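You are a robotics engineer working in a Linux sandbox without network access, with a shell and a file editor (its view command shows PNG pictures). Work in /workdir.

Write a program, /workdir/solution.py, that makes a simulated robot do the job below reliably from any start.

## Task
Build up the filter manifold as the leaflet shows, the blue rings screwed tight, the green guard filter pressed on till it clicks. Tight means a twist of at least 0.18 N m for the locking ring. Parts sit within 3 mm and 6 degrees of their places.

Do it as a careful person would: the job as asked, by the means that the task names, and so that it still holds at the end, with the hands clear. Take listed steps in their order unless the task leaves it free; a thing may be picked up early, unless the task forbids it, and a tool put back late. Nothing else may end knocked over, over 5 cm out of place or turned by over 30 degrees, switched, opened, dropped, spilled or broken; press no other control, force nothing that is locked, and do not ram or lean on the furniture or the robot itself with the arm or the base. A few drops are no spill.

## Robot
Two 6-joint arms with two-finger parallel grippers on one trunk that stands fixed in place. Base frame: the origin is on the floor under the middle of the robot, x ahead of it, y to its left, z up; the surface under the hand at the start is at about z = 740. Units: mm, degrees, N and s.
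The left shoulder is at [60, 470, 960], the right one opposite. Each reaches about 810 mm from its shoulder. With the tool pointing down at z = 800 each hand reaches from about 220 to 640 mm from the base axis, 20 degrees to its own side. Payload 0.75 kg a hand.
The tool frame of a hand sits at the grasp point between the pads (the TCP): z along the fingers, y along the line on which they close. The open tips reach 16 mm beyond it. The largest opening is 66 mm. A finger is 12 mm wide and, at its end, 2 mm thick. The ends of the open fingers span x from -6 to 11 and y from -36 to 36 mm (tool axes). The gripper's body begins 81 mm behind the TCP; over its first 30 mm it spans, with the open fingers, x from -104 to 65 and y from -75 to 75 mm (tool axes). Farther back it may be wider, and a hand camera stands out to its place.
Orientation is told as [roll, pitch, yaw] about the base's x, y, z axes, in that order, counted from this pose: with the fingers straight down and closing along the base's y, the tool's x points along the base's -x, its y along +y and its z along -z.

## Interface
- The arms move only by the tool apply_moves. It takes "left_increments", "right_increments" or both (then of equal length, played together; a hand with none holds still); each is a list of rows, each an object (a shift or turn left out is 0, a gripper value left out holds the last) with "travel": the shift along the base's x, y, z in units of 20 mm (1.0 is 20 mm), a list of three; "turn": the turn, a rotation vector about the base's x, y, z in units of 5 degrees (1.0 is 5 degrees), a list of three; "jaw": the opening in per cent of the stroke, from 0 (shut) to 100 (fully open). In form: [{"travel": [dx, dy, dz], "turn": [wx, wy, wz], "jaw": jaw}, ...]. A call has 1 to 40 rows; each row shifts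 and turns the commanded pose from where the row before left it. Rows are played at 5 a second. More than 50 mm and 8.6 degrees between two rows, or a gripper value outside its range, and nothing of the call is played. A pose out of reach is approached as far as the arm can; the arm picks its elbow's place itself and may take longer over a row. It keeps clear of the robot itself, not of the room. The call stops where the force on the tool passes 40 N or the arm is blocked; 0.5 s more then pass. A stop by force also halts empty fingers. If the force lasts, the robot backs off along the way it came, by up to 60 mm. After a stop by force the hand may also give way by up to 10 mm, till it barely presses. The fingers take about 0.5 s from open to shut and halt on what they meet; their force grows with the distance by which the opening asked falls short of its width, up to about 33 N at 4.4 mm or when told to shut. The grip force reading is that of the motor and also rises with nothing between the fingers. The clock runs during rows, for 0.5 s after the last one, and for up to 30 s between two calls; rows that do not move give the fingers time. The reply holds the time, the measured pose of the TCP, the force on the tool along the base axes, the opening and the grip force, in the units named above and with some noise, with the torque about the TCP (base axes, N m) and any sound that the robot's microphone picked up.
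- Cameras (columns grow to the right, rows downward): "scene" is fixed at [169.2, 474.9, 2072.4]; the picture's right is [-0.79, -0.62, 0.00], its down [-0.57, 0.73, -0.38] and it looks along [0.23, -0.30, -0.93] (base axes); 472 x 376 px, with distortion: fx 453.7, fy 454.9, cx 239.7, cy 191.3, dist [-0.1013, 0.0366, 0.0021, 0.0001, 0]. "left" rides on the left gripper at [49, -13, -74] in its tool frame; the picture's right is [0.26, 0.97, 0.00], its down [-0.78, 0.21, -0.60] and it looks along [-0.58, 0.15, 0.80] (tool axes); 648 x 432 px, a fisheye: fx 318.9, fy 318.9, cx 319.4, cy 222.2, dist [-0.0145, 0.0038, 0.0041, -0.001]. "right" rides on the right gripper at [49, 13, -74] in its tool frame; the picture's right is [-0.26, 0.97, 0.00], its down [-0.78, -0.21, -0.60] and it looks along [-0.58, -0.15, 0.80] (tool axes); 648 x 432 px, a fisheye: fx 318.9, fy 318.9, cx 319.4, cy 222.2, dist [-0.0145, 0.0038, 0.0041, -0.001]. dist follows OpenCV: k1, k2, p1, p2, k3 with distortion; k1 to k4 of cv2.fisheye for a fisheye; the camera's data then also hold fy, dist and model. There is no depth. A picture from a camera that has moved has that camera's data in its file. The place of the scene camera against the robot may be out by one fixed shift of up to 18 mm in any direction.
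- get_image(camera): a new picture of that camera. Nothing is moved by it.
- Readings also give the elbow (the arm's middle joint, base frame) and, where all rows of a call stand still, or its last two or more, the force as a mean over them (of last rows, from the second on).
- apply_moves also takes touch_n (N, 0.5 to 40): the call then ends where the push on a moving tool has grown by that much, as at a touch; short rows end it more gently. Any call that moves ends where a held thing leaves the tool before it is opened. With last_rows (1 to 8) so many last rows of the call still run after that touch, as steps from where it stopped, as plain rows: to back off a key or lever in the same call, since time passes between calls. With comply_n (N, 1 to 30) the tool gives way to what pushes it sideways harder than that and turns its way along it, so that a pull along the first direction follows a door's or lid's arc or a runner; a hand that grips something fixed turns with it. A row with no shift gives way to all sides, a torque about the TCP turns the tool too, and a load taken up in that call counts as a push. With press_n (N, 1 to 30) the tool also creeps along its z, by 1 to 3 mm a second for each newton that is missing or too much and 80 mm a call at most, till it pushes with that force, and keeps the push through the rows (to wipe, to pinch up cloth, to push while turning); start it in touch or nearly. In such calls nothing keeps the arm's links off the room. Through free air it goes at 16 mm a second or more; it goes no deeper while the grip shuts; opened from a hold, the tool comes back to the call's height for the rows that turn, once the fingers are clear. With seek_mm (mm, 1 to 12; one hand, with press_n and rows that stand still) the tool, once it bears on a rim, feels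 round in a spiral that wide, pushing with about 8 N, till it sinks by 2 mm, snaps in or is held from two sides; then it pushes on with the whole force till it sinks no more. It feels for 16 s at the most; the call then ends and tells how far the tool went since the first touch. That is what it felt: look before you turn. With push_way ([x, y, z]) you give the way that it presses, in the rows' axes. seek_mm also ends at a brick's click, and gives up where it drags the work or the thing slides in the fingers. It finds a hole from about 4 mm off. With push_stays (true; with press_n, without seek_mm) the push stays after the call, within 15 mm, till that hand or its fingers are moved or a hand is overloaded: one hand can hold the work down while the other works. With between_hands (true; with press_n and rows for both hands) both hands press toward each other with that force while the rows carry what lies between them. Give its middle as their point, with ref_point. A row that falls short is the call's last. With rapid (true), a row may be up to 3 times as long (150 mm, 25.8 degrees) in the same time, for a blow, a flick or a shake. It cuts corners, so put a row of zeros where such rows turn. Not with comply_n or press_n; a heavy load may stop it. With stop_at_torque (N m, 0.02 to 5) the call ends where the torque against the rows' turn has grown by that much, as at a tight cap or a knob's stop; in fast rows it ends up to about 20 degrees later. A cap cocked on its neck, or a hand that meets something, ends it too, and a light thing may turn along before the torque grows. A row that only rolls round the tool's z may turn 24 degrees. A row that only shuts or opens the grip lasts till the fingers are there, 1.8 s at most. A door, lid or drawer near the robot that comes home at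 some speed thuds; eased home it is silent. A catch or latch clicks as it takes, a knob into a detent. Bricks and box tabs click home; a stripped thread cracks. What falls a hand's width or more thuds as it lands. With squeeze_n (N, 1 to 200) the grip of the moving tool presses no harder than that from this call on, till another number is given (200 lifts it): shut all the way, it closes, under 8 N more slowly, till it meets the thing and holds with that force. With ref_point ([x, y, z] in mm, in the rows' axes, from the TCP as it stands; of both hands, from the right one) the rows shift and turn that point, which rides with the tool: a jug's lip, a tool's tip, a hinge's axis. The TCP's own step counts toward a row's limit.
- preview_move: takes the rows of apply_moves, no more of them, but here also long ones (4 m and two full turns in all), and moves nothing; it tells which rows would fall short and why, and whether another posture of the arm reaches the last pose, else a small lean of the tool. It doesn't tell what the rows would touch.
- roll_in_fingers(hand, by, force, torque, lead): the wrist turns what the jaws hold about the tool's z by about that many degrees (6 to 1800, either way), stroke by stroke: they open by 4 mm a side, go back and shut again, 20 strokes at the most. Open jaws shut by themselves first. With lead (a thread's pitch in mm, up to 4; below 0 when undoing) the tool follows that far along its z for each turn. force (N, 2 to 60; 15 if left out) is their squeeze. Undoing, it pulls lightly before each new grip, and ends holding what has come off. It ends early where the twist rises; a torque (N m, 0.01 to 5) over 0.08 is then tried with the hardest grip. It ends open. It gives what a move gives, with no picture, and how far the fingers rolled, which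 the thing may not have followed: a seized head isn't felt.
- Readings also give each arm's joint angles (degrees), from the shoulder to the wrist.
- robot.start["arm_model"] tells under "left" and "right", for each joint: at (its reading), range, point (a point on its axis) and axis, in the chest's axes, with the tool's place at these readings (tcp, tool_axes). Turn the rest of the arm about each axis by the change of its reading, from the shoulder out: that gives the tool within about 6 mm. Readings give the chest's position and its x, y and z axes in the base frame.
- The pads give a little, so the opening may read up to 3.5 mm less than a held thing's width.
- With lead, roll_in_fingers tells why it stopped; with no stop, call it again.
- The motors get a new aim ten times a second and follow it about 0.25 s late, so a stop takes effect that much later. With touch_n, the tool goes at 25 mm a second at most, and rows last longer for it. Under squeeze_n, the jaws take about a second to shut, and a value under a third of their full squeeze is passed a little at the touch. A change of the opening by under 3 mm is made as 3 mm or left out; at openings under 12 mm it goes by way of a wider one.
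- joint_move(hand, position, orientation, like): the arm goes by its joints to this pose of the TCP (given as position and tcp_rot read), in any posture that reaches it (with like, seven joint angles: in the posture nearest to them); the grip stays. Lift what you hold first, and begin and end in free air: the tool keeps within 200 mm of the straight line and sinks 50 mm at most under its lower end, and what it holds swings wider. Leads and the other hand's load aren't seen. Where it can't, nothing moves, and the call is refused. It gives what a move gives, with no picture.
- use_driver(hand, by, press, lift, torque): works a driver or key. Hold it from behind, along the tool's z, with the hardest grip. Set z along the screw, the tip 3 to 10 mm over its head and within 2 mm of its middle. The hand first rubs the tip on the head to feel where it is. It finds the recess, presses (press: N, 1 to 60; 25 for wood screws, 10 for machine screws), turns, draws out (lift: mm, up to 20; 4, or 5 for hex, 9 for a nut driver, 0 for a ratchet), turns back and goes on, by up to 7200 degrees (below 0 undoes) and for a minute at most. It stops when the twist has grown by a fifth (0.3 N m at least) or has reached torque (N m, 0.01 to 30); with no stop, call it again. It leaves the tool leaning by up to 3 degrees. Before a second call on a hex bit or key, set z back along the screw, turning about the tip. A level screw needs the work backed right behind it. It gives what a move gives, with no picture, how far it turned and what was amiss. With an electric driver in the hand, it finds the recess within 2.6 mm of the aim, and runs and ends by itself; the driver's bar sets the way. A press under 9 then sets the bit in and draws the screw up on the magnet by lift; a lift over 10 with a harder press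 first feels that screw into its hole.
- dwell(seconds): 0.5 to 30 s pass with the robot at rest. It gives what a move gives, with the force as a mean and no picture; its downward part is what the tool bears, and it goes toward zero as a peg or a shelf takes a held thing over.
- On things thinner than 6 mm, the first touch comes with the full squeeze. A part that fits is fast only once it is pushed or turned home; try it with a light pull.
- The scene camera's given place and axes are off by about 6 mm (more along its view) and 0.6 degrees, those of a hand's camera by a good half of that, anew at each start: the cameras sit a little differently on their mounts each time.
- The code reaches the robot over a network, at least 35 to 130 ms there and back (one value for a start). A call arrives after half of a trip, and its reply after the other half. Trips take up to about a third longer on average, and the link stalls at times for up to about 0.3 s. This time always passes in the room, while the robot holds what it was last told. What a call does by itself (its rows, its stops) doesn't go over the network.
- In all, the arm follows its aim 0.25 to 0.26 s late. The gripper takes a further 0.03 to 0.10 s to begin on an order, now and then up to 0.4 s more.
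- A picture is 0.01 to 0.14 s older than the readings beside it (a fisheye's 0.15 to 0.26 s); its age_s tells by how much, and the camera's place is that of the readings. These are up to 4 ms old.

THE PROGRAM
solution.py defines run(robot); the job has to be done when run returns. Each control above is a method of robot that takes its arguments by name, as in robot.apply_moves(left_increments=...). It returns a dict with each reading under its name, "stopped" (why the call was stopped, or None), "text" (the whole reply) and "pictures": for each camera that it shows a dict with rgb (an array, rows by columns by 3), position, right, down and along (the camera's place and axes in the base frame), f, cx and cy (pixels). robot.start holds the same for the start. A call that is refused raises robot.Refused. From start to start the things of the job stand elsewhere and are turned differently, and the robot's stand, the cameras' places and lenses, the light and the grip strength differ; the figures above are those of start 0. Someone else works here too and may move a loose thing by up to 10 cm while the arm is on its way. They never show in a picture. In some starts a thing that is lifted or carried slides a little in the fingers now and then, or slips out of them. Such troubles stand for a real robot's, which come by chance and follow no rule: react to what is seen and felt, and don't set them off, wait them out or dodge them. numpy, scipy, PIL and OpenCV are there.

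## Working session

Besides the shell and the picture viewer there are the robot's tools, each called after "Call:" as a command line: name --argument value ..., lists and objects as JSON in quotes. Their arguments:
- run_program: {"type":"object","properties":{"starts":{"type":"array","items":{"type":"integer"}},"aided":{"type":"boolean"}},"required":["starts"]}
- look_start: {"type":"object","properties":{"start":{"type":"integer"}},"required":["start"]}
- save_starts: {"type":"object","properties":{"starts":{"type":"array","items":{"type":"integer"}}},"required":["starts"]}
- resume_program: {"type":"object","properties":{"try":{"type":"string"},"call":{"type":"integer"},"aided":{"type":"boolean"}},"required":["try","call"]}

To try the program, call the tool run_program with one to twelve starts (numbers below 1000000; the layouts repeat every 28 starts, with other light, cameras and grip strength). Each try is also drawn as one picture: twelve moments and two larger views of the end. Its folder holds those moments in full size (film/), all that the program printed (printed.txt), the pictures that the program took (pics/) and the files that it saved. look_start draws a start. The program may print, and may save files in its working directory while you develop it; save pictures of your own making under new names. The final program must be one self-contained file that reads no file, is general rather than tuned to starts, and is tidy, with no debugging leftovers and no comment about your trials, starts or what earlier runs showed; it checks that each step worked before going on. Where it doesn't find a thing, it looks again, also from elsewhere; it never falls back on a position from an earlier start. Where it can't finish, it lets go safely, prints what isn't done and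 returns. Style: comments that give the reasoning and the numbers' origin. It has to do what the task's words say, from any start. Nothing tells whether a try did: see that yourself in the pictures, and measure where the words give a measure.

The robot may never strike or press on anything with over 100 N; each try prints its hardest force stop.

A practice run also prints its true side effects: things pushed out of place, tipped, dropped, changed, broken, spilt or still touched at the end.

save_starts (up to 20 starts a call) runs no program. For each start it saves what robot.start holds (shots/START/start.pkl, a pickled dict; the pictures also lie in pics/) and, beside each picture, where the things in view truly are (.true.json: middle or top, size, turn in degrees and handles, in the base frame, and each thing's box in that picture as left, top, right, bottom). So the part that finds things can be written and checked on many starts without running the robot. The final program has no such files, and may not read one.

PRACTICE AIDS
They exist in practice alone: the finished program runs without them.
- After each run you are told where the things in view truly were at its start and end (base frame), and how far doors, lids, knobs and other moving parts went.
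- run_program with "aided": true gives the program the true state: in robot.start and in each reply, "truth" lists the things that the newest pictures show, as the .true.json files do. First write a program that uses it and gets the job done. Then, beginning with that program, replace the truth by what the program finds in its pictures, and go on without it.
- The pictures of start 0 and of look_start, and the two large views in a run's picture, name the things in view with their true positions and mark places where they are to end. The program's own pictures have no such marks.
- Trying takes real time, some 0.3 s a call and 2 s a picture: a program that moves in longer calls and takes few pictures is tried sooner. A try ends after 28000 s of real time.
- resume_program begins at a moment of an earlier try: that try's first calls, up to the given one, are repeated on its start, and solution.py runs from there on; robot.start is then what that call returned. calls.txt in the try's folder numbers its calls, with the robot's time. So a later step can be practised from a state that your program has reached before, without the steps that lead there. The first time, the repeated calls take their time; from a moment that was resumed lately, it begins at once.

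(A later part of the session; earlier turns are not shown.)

```bash
cd /workdir; ls; ls dev dev/src; wc -l dev/src/*; cat dev/build.py dev/lib.py
```

```text
dev
pics
runs
shots
solution.py
start0
dev:
ba2.pkl
base0.py
build.py
fing.py
kin0.py
lib.py
off.py
src
t_move.py
t_survey.py

dev/src:
10_arm.py
20_shapes.py
30_vision.py
40_calib.py
45_find.py
  209 dev/src/10_arm.py
  152 dev/src/20_shapes.py
  196 dev/src/30_vision.py
  174 dev/src/40_calib.py
   34 dev/src/45_find.py
  765 total
import sys,glob
parts=sys.argv[1:]
open('/workdir/solution.py','w').write('\n\n'.join(open('/workdir/dev/'+p).read().rstrip('\n')+'\n' for p in parts))
import glob,pickle,time,sys,json,os
for f in sorted(glob.glob('/workdir/dev/src/[0-9]*.py')): exec(compile(open(f).read(),f,'exec'))
np.set_printoptions(precision=2,suppress=True,linewidth=200)
class Rb: pass
def load(path):
    st,L=pickle.load(open(path,'rb')); rb=Rb(); rb.start=st; arms={s:Arm(rb,s) for s in ('left','right')}; views=[]
    for s,rep,p in L: arms[s].read(rep); views.append(View(arms[s],p))
    return list(arms.values()),views
def truth(k):
    T={}
    for f in glob.glob(f'/workdir/shots/{k%28}/pics/*.true.json'):
        for e in json.load(open(f))['things']: T[tuple(e['centre'])]=e
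    return [(e['name'].split()[-1].replace('disc','frit'),np.array(e['centre']),e.get('tilt')) for e in T.values()]
def draw(v,things=(),s=1,blocks=(),flip=True):
    im=cv2.resize(v.rgb[...,::-1],None,fx=s,fy=s,interpolation=cv2.INTER_CUBIC)
    def dots(U,col):
        for u in U: cv2.circle(im,tuple(np.round(((u+.5)*s-.5)*16).astype(int)),10,col,-1,shift=4)
    for t in things:
        m=v.match(t,list(things)+list(blocks),2)
        if m: dots(v.project(m[0]),(0,255,255) if t.kind not in('lid','frit','funnel') else (255,0,255))
    for b in blocks:
        c=b.corners; on=np.abs(c@b.planes[:,:3].T+b.planes[:,3])<.05
        for i in range(len(c)):
            for j in range(i):
                if (on[i]&on[j]).sum()>=2:
                    X=np.linspace(c[i],c[j],int(np.linalg.norm(c[i]-c[j])/3)+2); X=X[v.shows(X)]; dots(v.project(X),(0,255,0))
    return im[::-1,::-1].copy() if flip else im
def sheet(ims,n,path='/tmp/a.png'):
    ims=list(ims); ims+=[ims[0]*0]*(-len(ims)%n); cv2.imwrite(path,np.vstack([np.hstack(ims[i:i+n]) for i in range(0,len(ims),n)]))
```

```bash
cd /workdir; cat dev/src/10_arm.py
```

```text
import functools
import itertools

import cv2
import numpy as np
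from scipy.ndimage import map_coordinates
from scipy.optimize import least_squares
from scipy.spatial import ConvexHull
from scipy.spatial.transform import Rotation

DEG = np.pi / 180
UP = np.array([0.0, 0.0, 1.0])
TABLE = 740.0  # the bench top; the arms are calibrated against it, so it is 740 by definition


class Trouble(Exception):
    """A step did not work; the caller looks again and tries anew."""


# ----------------------------------------------------------------------------- geometry

def unit(v):
    return v / (np.linalg.norm(v, axis=-1, keepdims=True) + 1e-12)


def angle(a, b):
    return np.arccos(np.clip((a * b).sum(-1), -1, 1))


def about(axis, turn):
    """Rotation matrices about x, y or z (0, 1, 2) for any array of angles."""
    turn = np.asarray(turn, float)
    i, j = (axis + 1) % 3, (axis + 2) % 3
    R = np.zeros(turn.shape + (3, 3))
    R[..., axis, axis] = 1
    R[..., i, i] = R[..., j, j] = np.cos(turn)
    R[..., j, i], R[..., i, j] = np.sin(turn), -np.sin(turn)
    return R


def spin(vector):
    return Rotation.from_rotvec(vector).as_matrix()


def spin_between(R_from, R_to):
    return Rotation.from_matrix(R_to @ np.swapaxes(R_from, -1, -2)).as_rotvec()


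def nearest_rotation(M):
    u, _, vt = np.linalg.svd(M)
    return u @ vt


def frame_of(axis):
    """A frame with z along the axis and y level."""
    y = np.cross(UP, axis)
    y = unit(y) if np.linalg.norm(y) > 0.05 else unit(np.cross(axis, [1.0, 0, 0]))
    return np.array([np.cross(y, axis), y, axis]).T


# ----------------------------------------------------------------------------- arms

# Link lengths and joint ranges are those of robot.start["arm_model"]. The joints are waist,
# shoulder, elbow, forearm roll, wrist pitch and wrist roll. The elbow keeps 17 degrees from
# straight and the wrist 14 from straight, where the robot's own controller stalls.
UPPER_ARM, FOREARM, HAND = np.array([60.0, 0, 300]), 300.0, 199.7
LOWEST = np.array([-120, -90, 28, -120, 14, -168]) * DEG
HIGHEST = np.array([120, 66, 170, 120, 121, 168]) * DEG
TOOL_IN_HAND = np.array([[0, 0, 1.0], [0, 1, 0], [-1, 0, 0]])
DOWN = np.diag([-1.0, 1, -1])  # the tool at roll, pitch and yaw 0

# Joint friction, measured by stepping the command: a joint trails it by SLIDING while it
# moves, and does not start before the command is STICKING ahead.
SLIDING = np.array([0.11, 0.72, 0.38, 0.12, 0.20, 0.10]) * DEG
STICKING = np.array([0.25, 1.00, 0.65, 0.32, 0.42, 0.38]) * DEG

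# What the calibration finds for each arm, and the spread to expect of it (mm, rad, rad per N m).
ZERO, SHIFT, LEAN, FLEX = slice(0, 6), slice(6, 9), slice(9, 11), slice(11, 15)
LENS_SHIFT, LENS_TURN = slice(15, 18), slice(18, 21)
ERROR_SPREAD = np.r_[[2.5 * DEG] * 6, [4.0] * 3, [0.5 * DEG] * 2,
                     np.array([0.1, 0.1, 0.3, 0.4]) * DEG, 3.2, 2.0, 3.5, [0.25 * DEG] * 3]


def links(q):
    """Elbow, wrist and TCP (from the shoulder), the tool's axes and the joints' axes."""
    upper = about(2, q[..., 0]) @ about(1, q[..., 1])
    fore = upper @ about(1, q[..., 2] - np.pi / 2)
    rolled = fore @ about(0, q[..., 3])
    hand = rolled @ about(1, q[..., 4]) @ about(0, q[..., 5])
    elbow = upper @ UPPER_ARM
    wrist = elbow + FOREARM * fore[..., 0]
    axes = np.stack([UP + 0 * elbow, upper[..., 1], upper[..., 1], fore[..., 0], rolled[..., 1],
                     hand[..., 0]], -2)
    return elbow, wrist, wrist + HAND * hand[..., 0], hand @ TOOL_IN_HAND, axes


def solve_joints(p, R):
    """Elbow-up joints for tool poses given from the shoulder; NaN beyond reach."""
    wrist = p - HAND * R[..., 2]
    d, upper = np.linalg.norm(wrist, axis=-1), np.linalg.norm(UPPER_ARM)
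    crank = np.arctan2(UPPER_ARM[0], UPPER_ARM[2])
    with np.errstate(invalid="ignore"):
        rise = np.arccos((upper ** 2 + d ** 2 - FOREARM ** 2) / (2 * upper * d))
        bend = np.arccos((upper ** 2 + FOREARM ** 2 - d ** 2) / (2 * upper * FOREARM))
    waist = np.arctan2(wrist[..., 1], wrist[..., 0])
    shoulder = np.arctan2(np.hypot(wrist[..., 0], wrist[..., 1]), wrist[..., 2]) - rise - crank
    elbow = np.pi - bend + crank
    fore = about(2, waist) @ about(1, shoulder + elbow - np.pi / 2)
    M = np.swapaxes(fore, -1, -2) @ R @ TOOL_IN_HAND.T
    return np.stack([waist, shoulder, elbow, np.arctan2(M[..., 1, 0], -M[..., 2, 0]),
                     np.arccos(np.clip(M[..., 0, 0], -1, 1)),
                     np.arctan2(M[..., 0, 1], M[..., 0, 2])], -1)


def weight_torques(q):
    """Rough torques (N m) of the arm's weight on shoulder, elbow, forearm roll and wrist pitch."""
    elbow, wrist, tcp, _, axes = links(q)
    hand = 9.0 * 0.45 * (tcp - wrist)  # about 9 N a link, near its middle
    fore = hand + 9.0 * 1.5 * (wrist - elbow)
    moments = np.stack([fore + 9.0 * 2.5 * elbow, fore, hand, hand], -2)
    return (np.cross(moments, -UP) * axes[..., 1:5, :]).sum(-1) / 1000


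class Arm:
    """One arm. Joint values are always those that the motors read; poses are true ones."""

    def __init__(self, robot, side):
        self.robot, self.side = robot, side
        self.sign = 1 if side == "left" else -1
        self.shoulder = np.array([60.0, 470 * self.sign, 960])
        # The hand camera as the task gives it, with the digits that the pictures' data add.
        self.lens = np.array([48.5, -12.85 * self.sign, -73.7])
        self.lens_axes = nearest_rotation(np.array([[0.2559 * self.sign, 0.9667, 0],
                                                    [-0.7759, 0.2053 * self.sign, -0.5966],
                                                    [-0.5767, 0.1528 * self.sign, 0.8025]]).T)
        self.error = np.zeros(len(ERROR_SPREAD))
        self.lag = np.zeros(6)  # how far the command is thought to be ahead of each joint
        self.read(robot.start)

    def read(self, reply):
        side = self.side
        R = Rotation.from_euler("xyz", reply[side + "_tcp_rot"], degrees=True).as_matrix() @ DOWN
        self.q = solve_joints(np.array(reply[side + "_position"]) - self.shoulder, R)
        self.width = float(reply[side + "_gripper_width"])
        self.reply = reply
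        return reply

    def _base(self, error):
        return self.shoulder + error[SHIFT], spin([*error[LEAN], 0])

    def tool(self, q=None, error=None):
        """True place and axes of the tool."""
        error = self.error if error is None else error
        q = (self.q if q is None else q) + error[ZERO]
        q[..., 1:5] += error[FLEX] * weight_torques(q)
        origin, lean = self._base(error)
        _, _, p, R, _ = links(q)
        return origin + p @ lean.T, lean @ R

    def camera(self, q, error=None):
        error = self.error if error is None else error
        p, R = self.tool(q, error)
        return (p + R @ (self.lens + error[LENS_SHIFT]),
                R @ spin(error[LENS_TURN]) @ self.lens_axes)

    def joints(self, p, R):
        """Joint readings that put the tool truly there; NaN where the arm can't."""
        origin, lean = self._base(self.error)
        q = solve_joints((p - origin) @ lean, lean.T @ R)
        q[..., 1:5] -= self.error[FLEX] * weight_torques(q)
        q -= self.error[ZERO]
        return np.where(((q >= LOWEST) & (q <= HIGHEST)).all(-1, keepdims=True), q, np.nan)

    def call(self, rows, **options):
        return self.read(self.robot.apply_moves(**{self.side + "_increments": rows}, **options))

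    def follow(self, legs, jaw=None, lead=None, **options):
        """Go through (joints, mm per row) legs, the command leading each joint by its friction.

        At the end the lead is taken back, so that no joint creeps on afterwards."""
        start, commands, way = self.q, [self.q + self.lag], np.zeros(6)
        for goal, step in legs:
            _, _, p, R, _ = links(np.linspace(start, goal, 5))
            count = 4 * max(np.linalg.norm(np.diff(p, axis=0), axis=1).max() / step,
                            np.linalg.norm(spin_between(R[:-1], R[1:]), axis=1).max()
                            / (min(step, 18) * 0.36 * DEG))
            way = np.clip((goal - start) / (0.08 * DEG), -1, 1)
            ahead = way * SLIDING if lead is None else lead
            commands += list(np.linspace(start, goal, int(count) + 2)[1:] + ahead)
            start = goal
        commands += [commands[-1]] * HOLD + [start]
        _, _, p, R, _ = links(np.array(commands))
        rows = [{"travel": (shift / 20).tolist(), "turn": (turn / (5 * DEG)).tolist()}
                for shift, turn in zip(np.diff(p, axis=0), spin_between(R[:-1], R[1:]))]
        if jaw is not None:
            rows[0]["jaw"] = float(np.clip(jaw / 0.66, 0, 100))
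        before = self.q
        for first in range(0, len(rows), 40):
            if self.call(rows[first:first + 40], **options)["stopped"]:
                self.lag = np.zeros(6)
                return self.reply["stopped"]
        # A joint that slid has ended SLIDING behind its command, which tells where that is.
        slid = (np.abs(way) > 0.99) & (np.abs(self.q - before) > 0.1 * DEG)
        trust = np.where(np.abs(start - before) > 2 * DEG, 0.9, 0.5) * slid
        self.lag = np.clip((start - self.q) * (1 - trust), -STICKING, STICKING)
        return None


HOLD = 1
```

```bash
cd /workdir; cat dev/src/20_shapes.py dev/src/30_vision.py
```

```text
# ----------------------------------------------------------------------------- shapes

class Shape:
    """A round thing: its half outline as (radius, height) corners, anticlockwise, in mm.

    `faint` lists the corners that make no visible edge."""

    def __init__(self, outline, faint=()):
        self.outline, self.faint = np.array(outline, float), faint
        self.radius, self.top = self.outline.max(0)
        self.middle = (self.outline[:, 1].min() + self.top) / 2
        self.size = np.hypot(self.radius, self.top - self.middle)
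        # Signed distance to the solid on a 0.25 mm grid, 100 mm round it.
        mask = np.zeros((1000, 500), np.uint8)
        cv2.fillPoly(mask, [np.round((self.outline + [0, 80]) * 64).astype(np.int32)], 1, shift=4)
        self.table = (cv2.distanceTransform(1 - mask, cv2.DIST_L2, 5)
                      - cv2.distanceTransform(mask, cv2.DIST_L2, 5)) / 4
        # It can rest on each side of its hull: (tilt of the axis, height of the middle).
        hull = ConvexHull(np.vstack([self.outline, self.outline * (-1, 1)]) - (0, self.middle))
        self.rests = sorted((np.arccos(-nz), -d) for (nr, nz, d), ends in zip(hull.equations, hull.simplices)
                            if nr > -1e-6 and np.linalg.norm(np.diff(hull.points[ends], axis=0)) > 7)

    def poses(self, step=22.5 * DEG):
        """(axis, height of the middle) of the ways it may lie on a level top."""
        return [(about(2, heading) @ about(1, tilt) @ UP, height) for tilt, height in self.rests
                for heading in (np.arange(0, 6.28, step) if np.sin(tilt) > 0.1 else [0])]

    def gap(self, r, z):
        return self.table[np.clip(z * 4 + 320.5, 0, 999).astype(int),
                          np.minimum(r * 4 + 0.5, 499).astype(int)]

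    def hides(self, eye, X):
        """Which of the points (in the shape's frame) it hides from the eye."""
        way = unit(eye - X)
        nearest = ((UP * self.middle - X) * way).sum(1, keepdims=True)
        along = np.clip(nearest + np.arange(-self.size, self.size, 1.2), 0.8,
                        np.linalg.norm(eye - X, axis=1, keepdims=True))
        P = X[:, None] + way[:, None] * along[..., None]
        return (self.gap(np.hypot(P[..., 0], P[..., 1]), P[..., 2]) < -0.45).any(1)

    @functools.lru_cache(None)
    def contour(self, slant, distance):
        """Points and directions of the edges seen from an eye in the x-z plane, 4 px apart."""
        eye = UP * self.middle + distance * np.array([np.sin(slant), 0, np.cos(slant)])
        spacing, rows = 4 * distance / 320, []
        for i, (r, z) in enumerate(self.outline):
            if r > 0 and i not in self.faint:
                for a in np.linspace(0, 2 * np.pi, int(np.clip(6.3 * r / spacing, 8, 80)), False):
                    rows.append([r * np.cos(a), r * np.sin(a), z, -np.sin(a), np.cos(a), 0])
            dr, dz = self.outline[(i + 1) % len(self.outline)] - (r, z)
            grazing = dz * r - dr * (z - eye[2])  # where the sight line just touches this wall
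            if dz > 2 and abs(grazing) < dz * eye[0]:
                count = max(1, int(np.hypot(dr, dz) * np.sin(slant) / spacing))
                for t, side in itertools.product((np.arange(count) + 0.5) / count, (-1, 1)):
                    a = side * np.arccos(grazing / (dz * eye[0]))
                    out = np.array([np.cos(a), np.sin(a), 0])
                    rows.append([*((r + t * dr) * out + (z + t * dz) * UP), *(dr * out + dz * UP)])
        rows = np.array(rows)
        rows = rows[~self.hides(eye, rows[:, :3])]
        return rows[:, :3], unit(rows[:, 3:])


SHAPES = {
    "guard": Shape([(0, 0), (8, 0), (8, 20), (21.8, 20), (21.8, 28), (4.2, 32), (4.2, 49), (0, 49)],
                   faint=[2, 5]),
    "bung": Shape([(5, 0), (13.4, 0), (15.6, 17), (21, 17), (21, 28), (5.6, 28), (5, 27)],
                  faint=[0, 2, 6]),
    "head": Shape([(0, 0), (4.5, 0), (4.5, 30), (24.9, 38), (24.9, 66), (19.4, 66), (19.4, 62.5),
                   (0, 62.5)], faint=[2]),
    "frit": Shape([(0, 0), (17.9, 0), (17.9, 6), (0, 6)]),
    "funnel": Shape([(20, 0), (24.3, 0), (24.3, 2.5), (21.3, 2.5), (21.3, 62), (20, 62)],
                    faint=[0, 3, 5]),
    "ring": Shape([(25.5, 0), (29.1, 0), (29.1, 17), (22, 17), (22, 14), (25.5, 14)]),
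    "lid": Shape([(0, 0), (25, 0), (25, 11.2), (6.7, 11.2), (6.7, 25), (0, 25)]),
    # The fixed things are given from the bench up.
    "cup": Shape([(0, 39), (19.2, 39), (19.2, 61.3), (15.8, 61.3), (15.8, 41), (0, 41)], faint=[4]),
    "nipple": Shape([(0, 30), (8, 30), (8, 45.2), (5, 45.2), (5, 57.5), (0, 57.5)], faint=[1]),
    "hole": Shape([(0, 35.8), (6, 35.8), (6, 36), (0, 36)], faint=[1]),
}


class Thing:
    """A round thing in the room: `foot` is height 0 of its outline, `axis` points up that outline."""

    def __init__(self, kind, foot, axis=UP):
        self.kind, self.shape = kind, SHAPES[kind]
        self.foot, self.axis = np.array(foot, float), np.array(axis, float)
        self.size = self.shape.size
        self.score = 0.0

    @classmethod
    def around(cls, kind, middle, axis=UP):
        return cls(kind, middle - axis * SHAPES[kind].middle, axis)

    @property
    def middle(self):
        return self.foot + self.axis * self.shape.middle

    def gap(self, X):
        d = X - self.foot
        z = d @ self.axis
        return self.shape.gap(np.sqrt(np.abs((d * d).sum(-1) - z * z)), z)

    def hides(self, eye, X):
        frame = frame_of(self.axis)
        return self.shape.hides((eye - self.foot) @ frame, (X - self.foot) @ frame)

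    def edges(self, eye):
        way = eye - self.middle
        distance = np.linalg.norm(way)
        x = unit(way - self.axis * (way @ self.axis) + 1e-6)
        frame = np.array([x, np.cross(self.axis, x), self.axis])
        X, T = self.shape.contour(round(angle(way / distance, self.axis) / 0.04) * 0.04,
                                  1.15 ** round(np.log(distance) / np.log(1.15)))
        return self.foot + X @ frame, T @ frame


class Block:
    """A convex solid, the hull of its corners."""

    def __init__(self, corners):
        self.corners = np.array(corners, float)
        self.planes = np.unique(ConvexHull(self.corners).equations.round(5), axis=0)
        self.middle = self.corners.mean(0)
        self.size = np.linalg.norm(self.corners - self.middle, axis=1).max()

    def gap(self, X):
        return (X @ self.planes[:, :3].T + self.planes[:, 3]).max(-1)

    def hides(self, eye, X, margin=-0.4):
        outside = self.planes[:, :3] @ eye + self.planes[:, 3] - margin
        slope = (X - eye) @ self.planes[:, :3].T + 1e-9
        meet = -outside / slope
        enter = np.where(slope < 0, meet, 0).max(-1)
        return enter < np.minimum(np.where(slope > 0, meet, 1).min(-1), 1)


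def box(x, y, z):
    return np.array(list(itertools.product(x, y, z)), float)


# A finger's cross sections in the tool frame as (z, x from, x to, y from, y to), y counted
# outward from the opening. Fitted to its outline in the hand cameras at seven openings.
FINGER = np.array([(16.1, -1.7, 8.1, 0, 2), (-45, -23.7, 20.4, 6, 28.4),
                   (-44, -23, 24, 6, 28), (-52, -27, 30.5, 6.5, 33), (-81, -27, 30.5, 6.5, 36)])


@functools.lru_cache(None)
def finger_blocks(width):
    return [Block(np.vstack([box((x0, x1), (side * (width / 2 + y0), side * (width / 2 + y1)), [z])
                             for z, x0, x1, y0, y1 in sections]))
            for side in (-1, 1) for sections in (FINGER[:2], FINGER[2:])]
# ----------------------------------------------------------------------------- pictures

# Hue (OpenCV's 0 to 180) and least saturation of the coloured things.
COLOURS = {"bung": (-6, 9, 125), "funnel": (12, 24, 95), "guard": (52, 78, 105),
           "ring": (103, 118, 115)}


class View:
    """A picture of a hand camera, with the camera's true place."""

    def __init__(self, arm, picture):
        self.arm, self.width, self.rgb = arm, arm.width, picture["rgb"]
        self.focal = np.array([picture["f"], picture["fy"]], np.float32)
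        self.centre = np.array([picture["cx"], picture["cy"]], np.float32)
        self.bend = np.array(picture["dist"], np.float32)
        axes = nearest_rotation(np.array([picture["right"], picture["down"], picture["along"]]).T)
        R = axes @ arm.lens_axes.T
        self.q = solve_joints(np.array(picture["position"]) - R @ arm.lens - arm.shoulder, R)
        self.slack = np.zeros(6)  # this picture's own small departure from the arm's model
        self.place()

    def place(self):
        eye, axes = self.arm.camera(self.q)
        self.eye, self.axes = eye + self.slack[:3], spin(self.slack[3:]) @ axes
        self.tool = self.arm.tool(self.q)

    def project(self, X):
        Q = (X - self.eye).astype(np.float32) @ self.axes.astype(np.float32)
        r = np.sqrt(Q[..., 0] ** 2 + Q[..., 1] ** 2) + 1e-6
        a = np.arctan2(r, Q[..., 2])
        return Q[..., :2] * (a * self._stretch(np.minimum(a, 1.4)) / r)[..., None] * self.focal + self.centre

    def _stretch(self, a):
        k, s = self.bend, a * a
        return 1 + s * (k[0] + s * (k[1] + s * (k[2] + s * k[3])))

    def rays(self, pixels):
        d = (np.asarray(pixels, float) - self.centre) / self.focal
        a = r = np.linalg.norm(d, axis=-1, keepdims=True) + 1e-9
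        for _ in range(3):
            a = r / self._stretch(a)
        return np.concatenate([d * np.sin(a) / r, np.cos(a)], -1) @ self.axes.T

    def on_level(self, pixels, z):
        way = self.rays(pixels)
        return self.eye + way * (z - self.eye[2]) / np.minimum(way[..., 2:], -1e-3)

    def slopes(self, X):
        """Pixels per mm of a shift along the base's axes, (points, 2, 3)."""
        step = np.eye(3)[:, None] * 0.5
        return np.moveaxis(self.project(X + step) - self.project(X - step), 0, -1).astype(float)

    def shows(self, X):
        """Which points lie in the picture and are not behind a finger."""
        pixels, (p, R) = self.project(X), self.tool
        rows, columns = self.rgb.shape[:2]
        good = ((pixels > 5) & (pixels < (columns - 6, rows - 6))).all(-1)
        good &= np.linalg.norm(pixels - self.centre, axis=-1) < 338  # the fisheye's dark corners
        for block in finger_blocks(round(self.width * 2) / 2):
            good &= ~block.hides((self.eye - p) @ R, (X - p) @ R, margin=0.6)
        return good

    def free(self):
        rows, columns = self.rgb.shape[:2]
        pixels = np.dstack(np.meshgrid(np.arange(1.5, columns, 4), np.arange(1.5, rows, 4)))
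        good = self.shows(self.eye + 300 * self.rays(pixels)).astype(np.uint8)
        return cv2.resize(cv2.erode(good, np.ones((2, 2))), (columns, rows),
                          interpolation=cv2.INTER_NEAREST)

    def smooth(self):
        return cv2.GaussianBlur(self.rgb.astype(np.float32), (0, 0), 0.7)

    def grain(self):
        """Per pixel: the edge's direction (as doubled angle) times how clear it is, and `free`."""
        image = cv2.GaussianBlur(self.smooth, (0, 0), 0.7)
        gx, gy = cv2.Sobel(image, -1, 1, 0) / 8, cv2.Sobel(image, -1, 0, 1) / 8
        xx, xy, yy = (gx * gx).sum(2), (gx * gy).sum(2), (gy * gy).sum(2)
        noise = max(5.0, 5 * np.median((xx + yy)[self.free > 0]))
        weight = self.free / (xx + yy + noise)
        return np.dstack([(xx - yy) * weight, 2 * xy * weight, self.free]).astype(np.float32)

    def blobs(self, kind):
        """Patches of the kind's colour: (pixel, place, size against the thing's, wholly seen)."""
        low, high, least = COLOURS[kind]
        hue, saturation, value = cv2.split(cv2.cvtColor(self.smooth.astype(np.uint8), cv2.COLOR_RGB2HSV))
        mask = ((hue.astype(int) - low) % 180 <= high - low) & (saturation >= least) & (value > 45)
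        mask = cv2.morphologyEx(mask.astype(np.uint8), cv2.MORPH_CLOSE, np.ones((3, 3))) & self.free
        inner, shape, found = cv2.erode(self.free, np.ones((5, 5))), SHAPES[kind], []
        for line in cv2.findContours(mask, cv2.RETR_EXTERNAL, cv2.CHAIN_APPROX_NONE)[0]:
            hull = cv2.moments(cv2.convexHull(line))
            if hull["m00"] > 60:
                pixel = np.array([hull["m10"], hull["m01"]]) / hull["m00"]
                place = self.on_level(pixel, TABLE + shape.middle)
                size = np.sqrt(hull["m00"] / np.pi) / self.focal[0] * np.linalg.norm(place - self.eye)
                if on_bench(place):
                    found.append((pixel, place, size / shape.radius,
                                  inner[line[:, 0, 1], line[:, 0, 0]].all()))
        return found

    def match(self, thing, others, reach):
        """Look for the thing's edges within `reach` px across where they should be.

        Gives the edge points, how their pixels move across the edge per mm, the offsets found
        and how far each is to be trusted."""
        X, T = thing.edges(self.eye)
        seen = self.shows(X)
        way = unit(thing.middle - self.eye)
        for other in others:
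            d = other.middle - self.eye
            if (other is not thing and seen.any()
                    and np.linalg.norm(np.cross(d, way)) < other.size + thing.size):
                seen[seen] = ~other.hides(self.eye, X[seen])
        if seen.sum() < 8:
            return None
        X, T = X[seen], T[seen]
        slopes = self.slopes(X)
        along = unit(np.einsum("nij,nj->ni", slopes, T))
        across = along[:, ::-1] * (-1, 1)
        steps = np.arange(-reach - 1, reach + 1.01, 0.5)
        line = self.project(X)[:, None] + across[:, None] * steps[:, None]
        # Three lines side by side: an edge that runs another way fades in their mean.
        colours = sum(cv2.remap(self.smooth, (line + along[:, None] * s).astype(np.float32), None,
                                cv2.INTER_CUBIC) for s in (-1.5, 0, 1.5)) / 3
        rise = np.linalg.norm(colours[:, 2:] - colours[:, :-2], axis=2)
        before, at, after, steps = rise[:, :-2], rise[:, 1:-1], rise[:, 2:], steps[2:-2]
        merit = np.sqrt(at) * np.exp(-0.5 * (steps / (0.8 * reach)) ** 2) * (at >= before) * (at >= after)
        best = np.arange(len(X)), merit.argmax(1)
        offset = steps[best[1]] + np.clip(0.25 * (after - before)[best]
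                                          / ((2 * at - before - after)[best] + 1e-3), -0.3, 0.3)
        trust = np.clip((at[best] - 2.5) / 6, 0, 1) * (merit[best] > 0)
        return X, np.einsum("ni,nij->nj", across, slopes), offset, trust


def on_bench(place):
    """Within the arms' reach in front of the robot."""
    return 180 < place[0] < 860 and abs(place[1]) < 660


def views_of(places, views, count):
    """For each place the nearest views that show it, those that show all round it first."""
    probes = np.array(places)[:, None] + [(0, 0, 0), (22, 0, 0), (-22, 0, 0), (0, 22, 0), (0, -22, 0)]
    far = np.array([np.linalg.norm(probes[:, 0] - view.eye, axis=1)
                    / (view.shows(probes).mean(1) + 0.01) ** 2 for view in views]).T
    return [[views[i] for i in row.argsort()[:count] if row[i] < 750] for row in far]


def slide(thing, views, offsets):
    """How well the pictures' edges agree with the thing at each of these offsets (0 to 1)."""
    total, count = 0, 25  # so that a few points can't score high by chance
    for view in views:
        X, T = thing.edges(view.eye)
        X, T = X[::len(X) // 70 + 1], T[::len(X) // 70 + 1]
        along = unit(view.project(X + T) - view.project(X))
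        wanted = np.c_[along[:, 1] ** 2 - along[:, 0] ** 2, -2 * along[:, 0] * along[:, 1]]
        grain = cv2.remap(view.grain, view.project(X + offsets[:, None]), None, cv2.INTER_LINEAR)
        total = total + (grain[..., :2] * wanted).sum((1, 2))
        count = count + grain[..., 2].sum(1)
    return total / count


def level_grid(half, step):
    line = np.arange(-half, half + 0.01, step)
    return box(line, line, [0])


def fit(thing, views, others=(), spread=(10, 10, 10), tilt=0.2, reaches=(5, 3, 2, 2), frame=np.eye(3)):
    """Move the thing till its edges lie on those in the pictures; gives the share that do.

    `spread` (mm along the frame's axes) and `tilt` (rad about them) say how sure its present
    pose is."""
    weights = 1 / np.r_[spread, np.broadcast_to(tilt, 3)] ** 2
    both = np.kron(np.eye(2), frame)
    prior, moved = both @ np.diag(weights) @ both.T, np.zeros(6)
    agreeing = count = 0
    for reach in reaches:
        H, g, agreeing, count = prior.copy(), -prior @ moved, 0, 8
        for view in views:
            matched = view.match(thing, others, reach)
            if matched is not None:
                X, slope, offset, trust = matched
                A = np.c_[slope, np.cross(X - thing.middle, slope)]
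                # The errors of neighbouring points are alike, so a view counts as 30 at most.
                w = trust / (1 + (offset / (0.45 * reach)) ** 2) ** 2 * min(1, 30 / len(X)) / 0.4 ** 2
                H += A.T @ (A * w[:, None])
                g += A.T @ (w * offset)
                agreeing += (trust * np.exp(-0.5 * (offset / 0.8) ** 2)).sum()
                count += len(X)
        step = np.linalg.solve(H, g)
        middle, moved = thing.middle + step[:3], moved + step
        thing.axis = spin(step[3:]) @ thing.axis
        thing.foot = middle - thing.axis * thing.shape.middle
    thing.score = agreeing / count
    return thing.score
```

```bash
cd /workdir; cat dev/src/40_calib.py dev/src/45_find.py dev/t_survey.py
```

```text
# ----------------------------------------------------------------------------- calibration

def place_camera(arm, views):
    """Find where the camera truly sits, from the open fingers' outline in its pictures."""
    grey = np.median([view.smooth.max(2) for view in views], 0)  # the room fades, the fingers stay
    rows, columns = grey.shape
    dark = grey < (np.percentile(grey[rows // 2:], 25) + np.median(grey[:rows // 4, 150:-150])) / 2
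    solid = np.zeros(grey.shape, np.uint8)
    cv2.drawContours(solid, cv2.findContours(np.vstack([dark, np.ones((1, columns))]).astype(np.uint8),
                                             cv2.RETR_TREE, cv2.CHAIN_APPROX_NONE)[0], -1, 1, 1)
    solid |= dark
    light = cv2.connectedComponents(1 - solid)[1]
    outside = (light == light[rows // 6, columns // 2]).astype(np.uint8)
    gap = (cv2.distanceTransform(outside, cv2.DIST_L2, 5) - 0.5) * outside - (
        cv2.distanceTransform(1 - outside, cv2.DIST_L2, 5) - 0.5) * (1 - outside)
    (z0, a0, b0, in0, out0), (z1, a1, b1, in1, out1) = FINGER[:2]
    tip, half = np.array([a0, in0, z0]), views[0].width / 2
    edge = np.vstack([np.linspace(tip, (a1, in1, z1), 40)[2:29], np.linspace(tip, (b0, in0, z0), 9)[2:7],
                      np.linspace((b0, out0, z0), (b1, out1, z1), 40)[1:22]]) + (0, half, 0)
    edge, view, error = np.vstack([edge, edge * (1, -1, 1)]), views[0], arm.error.copy()
    lens = slice(LENS_SHIFT.start, LENS_TURN.stop)

    def misfit(mount):
        error[lens] = mount * ERROR_SPREAD[lens]
        view.eye, view.axes = arm.camera(view.q, error)
        p, R = view.tool
        return np.r_[map_coordinates(gap, view.project(p + edge @ R.T).T[::-1], order=1, mode="nearest"),
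                     0.7 * mount]

    mount = np.zeros(6)
    for scale in (20, 4, 1):
        mount = least_squares(misfit, mount, lambda m: np.stack(
            [(misfit(m + d) - misfit(m - d)) / 0.1 for d in np.eye(6) * 0.05], 1),
            loss="cauchy", f_scale=scale).x
    arm.error[lens] = mount * ERROR_SPREAD[lens]
    arm.expected = arm.error.copy()
    for view in views:
        view.place()
    return np.median(np.abs(misfit(mount))), view.place()


def adjust(views, sightings, scale, level=0.3):
    """One step of fitting the arms' errors and the things' places to the sightings.

    A sighting is (view, owner, points, px per mm, offsets, trust), the points being those of a
    thing or on another view's sight lines; offsets well beyond `scale` px count little. The things
    keep their heights within `level` mm, which ties the frame to the bench."""
    arms = list(dict.fromkeys(view.arm for view in views))
    things = list(dict.fromkeys(s[1] for s in sightings if isinstance(s[1], Thing)))
    count = len(ERROR_SPREAD)
    sizes = [count] * len(arms) + [6] * len(views) + [3] * len(things)
    index = dict(zip(arms + views + things, np.split(np.arange(sum(sizes)), np.cumsum(sizes))))
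    H, g = np.zeros((sum(sizes),) * 2), np.zeros(sum(sizes))

    def expect(owner, departure, spread):
        H[index[owner], index[owner]] += 1 / spread ** 2
        g[index[owner]] -= departure / spread ** 2

    sway = {}
    for arm in arms:
        spread = ERROR_SPREAD.copy()
        spread[LENS_SHIFT] = 0.4  # known from the fingers
        expect(arm, arm.error - arm.expected, spread)
        mine = [view for view in views if view.arm is arm]
        q = np.array([view.q for view in mine])
        eye, axes = arm.camera(q)
        changed = [arm.camera(q, arm.error + d) for d in np.eye(count) * 1e-4]
        sway.update(zip(mine, np.stack([np.c_[e - eye, spin_between(axes, a)] for e, a in changed], -1) / 1e-4))
    for view in views:
        expect(view, view.slack, np.r_[[0.25] * 3, [0.06 * DEG] * 3])
    for thing in things:
        off = thing.foot[2] - thing.level
        expect(thing, off * UP, np.array([100, 100, level + off ** 2 / (10 * level)]))
    for view, owner, X, slope, offset, trust in sightings:
        A = np.zeros((len(X), len(g)))
        for mover, sign in ((view, -1), (owner, 1)):
            if isinstance(mover, View):
                A[:, index[mover]] = sign * np.c_[slope, np.cross(X - mover.eye, slope)]
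                A[:, index[mover.arm]] += A[:, index[mover]] @ sway[mover]
            else:
                A[:, index[mover]] = slope
        w = trust / (1 + (offset / scale) ** 2) ** 2 * min(1, 20 / len(X)) / max(0.4, scale / 3) ** 2
        H += A.T @ (A * w[:, None])
        g += A.T @ (w * offset)
    step = np.linalg.solve(H, g)
    for arm in arms:
        arm.error += step[index[arm]]
    for view in views:
        view.slack += step[index[view]]
        view.place()
    for thing in things:
        thing.foot += step[index[thing]]


def group(items, places, radius):
    """Gather the items whose places lie together; the fullest groups come first."""
    places, left, groups = np.array(places), np.arange(len(items)), []
    while len(left):
        near = np.linalg.norm(places[left, None] - places[left], axis=2) < radius
        best = near[near.sum(1).argmax()]
        groups.append([items[i] for i in left[best]])
        left = left[~best]
    return groups


def common_spots(views):
    """Pixels of the same spots (print, screws, corners) in two views, for all pairs of views."""
    sift, found, pairs = cv2.SIFT_create(700, contrastThreshold=0.025), [], []
    for view in views:
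        points, marks = sift.detectAndCompute(cv2.cvtColor(view.rgb, cv2.COLOR_RGB2GRAY),
                                              cv2.erode(view.free, np.ones((7, 7))))
        if len(points) > 10:
            # This detector reports its points a quarter of a pixel too far right and down.
            found.append((view, np.array([point.pt for point in points]) - 0.25, unit(np.sqrt(marks))))
    for (first, pixels1, marks1), (second, pixels2, marks2) in itertools.combinations(found, 2):
        unlike = 1 - marks1 @ marks2.T
        best, (least, runner_up) = unlike.argmin(1), np.partition(unlike, 1, axis=1)[:, :2].T
        good = (least < 0.65 * runner_up) & (unlike.argmin(0)[best] == np.arange(len(best)))
        if good.sum() >= 4:
            pairs.append((first, second, pixels1[good], pixels2[best[good]]))
    return pairs


def crossings(pairs):
    """Where the sight lines of common spots pass each other, as sightings."""
    sightings = []
    for first, second, pixels1, pixels2 in pairs:
        a, b, base = first.rays(pixels1), second.rays(pixels2), second.eye - first.eye
        normal = np.cross(a, b)
        square = (normal ** 2).sum(1) + 1e-9
        far1, far2 = (np.cross(base, b) * normal).sum(1) / square, (np.cross(base, a) * normal).sum(1) / square
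        good = (np.minimum(far1, far2) > 80) & (np.maximum(far1, far2) < 700) & (square > 0.15 ** 2)
        if good.any():
            slope = (unit(normal) * first.focal[0] / np.hypot(far1, far2)[:, None])[good]
            sightings.append((first, second, (first.eye + a * far1[:, None])[good], slope, -slope @ base,
                              np.ones(good.sum())))
    return sightings


def calibrate_roughly(arms, views, pairs):
    """Bring the views into line by the coloured parts, which are told apart without calibration."""
    blobs = [(view, kind, pixel) for view in views for kind in COLOURS
             for pixel, place, size, whole in view.blobs(kind)
             if whole and 0.75 < size < 1.6 and np.linalg.norm(place - view.eye) < 520]
    # Each arm first agrees with itself, its errors being alike from view to view; then both.
    rounds = [([arm], radius) for arm in arms for radius in (30, 22, 14)]
    for chosen, radius in rounds + [(arms, radius) for radius in (42, 25, 12, 8, 6)]:
        marks = []
        for kind in COLOURS:
            items = [(view, pixel, view.on_level(pixel, TABLE + SHAPES[kind].middle))
                     for view, name, pixel in blobs if name == kind and view.arm in chosen]
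            for members in group(items, [item[2] for item in items], radius):
                thing = Thing(kind, np.mean([item[2] for item in members], 0) - UP * SHAPES[kind].middle)
                thing.level = TABLE
                marks += [(view, thing, pixel) for view, pixel, _ in members if len(members) > 1]
        for scale in (radius, radius / 2, radius / 3):
            adjust([view for view in views if view.arm in chosen],
                   [(view, thing, np.array([thing.middle] * 2), view.slopes(thing.middle[None])[0],
                     pixel - view.project(thing.middle), np.ones(2)) for view, thing, pixel in marks]
                   + crossings([pair for pair in pairs if pair[0].arm in chosen and pair[1].arm in chosen]),
                   scale, level=2.0)
    return marks


def calibrate_finely(views, pairs, marks, others):
    """Fit the arms' errors to the edges of things that stand upright at a known height."""
    for reach in (4, 3, 2, 2):
        sightings = []
        for view, thing in itertools.product(views, marks):
            matched = np.linalg.norm(thing.middle - view.eye) < 520 and view.match(thing, others, reach)
            if matched:
                sightings.append((view, thing, *matched))
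        adjust(views, sightings + crossings(pairs), 0.45 * reach)
    return sightings
# ----------------------------------------------------------------------------- finding things

CELL = 45.0


def candidates(kind, poses, places, seen_by, half, keep):
    """The best matches of the kind in these poses (axis, height) within `half` mm of the places."""
    grid, found = level_grid(half, 2.5), []
    for place, views in zip(places, seen_by):
        for axis, height in poses if views else ():
            thing = Thing.around(kind, np.r_[place[:2], TABLE + height], axis)
            scores = slide(thing, views, grid)
            thing.foot += grid[scores.argmax()]
            thing.score = scores.max()
            found.append(thing)
    found.sort(key=lambda thing: -thing.score)
    best = []
    for thing in found:
        if len(best) < keep and not any(np.linalg.norm(thing.middle - other.middle) < 8
                                        and thing.axis @ other.axis > 0.85 for other in best):
            best.append(thing)
    return best


def busy_cells(views):
    """Squares of the bench that show edges, with the views that show them best."""
    cells = box(np.arange(215, 850, CELL), np.arange(-630, 640, CELL), [TABLE + 20])
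    grid, busy = level_grid(CELL / 2 + 10, 3), []
    for cell, seen_by in zip(cells, views_of(cells, views, 4)):
        edges = [np.linalg.norm(cv2.remap(view.grain, view.project(cell + grid)[None], None,
                                          cv2.INTER_NEAREST)[0, :, :2], axis=1).mean() for view in seen_by]
        if edges and np.mean(edges) > 0.09:
            busy.append((cell, seen_by))
    return [cell for cell, _ in busy], [seen_by for _, seen_by in busy]
import pickle,time
def pose(az,tilt,roll=0): return about(2,az*DEG)@about(1,-tilt*DEG)@DOWN@about(2,roll*DEG)
SURVEY=[(280,430,980,0,-8,0),(440,440,980,0,0,0),(590,410,980,-10,12,0),(560,140,970,-20,22,0),(430,130,970,-25,0,0),(280,130,980,-15,-8,0),
        (430,290,940,-95,15,0),(470,130,920,-42,42,0),(470,150,950,-40,22,-70),(400,260,940,45,15,0)]
def run(robot):
    global HOLD; HOLD=0
    arms=[Arm(robot,s) for s in ('left','right')]; LOG=[]
    def park(A): A.read(arms[0].reply if A is arms[0] else arms[1].reply); A.follow([(A.joints(np.array([250,520.*A.sign,1040]),DOWN),45)])
    park(arms[1])
    for A in arms:
        for x,y,z,az,t,r in SURVEY:
            A.follow([(A.joints(np.array([x,y*A.sign,z],float),pose(az*A.sign,t,r*A.sign)),45)])
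            LOG.append((A.side,A.reply,robot.get_image(camera=A.side)['pictures'][A.side]))
        if A is arms[0]: park(A)
    pickle.dump((robot.start,LOG),open('log.pkl','wb'))
```

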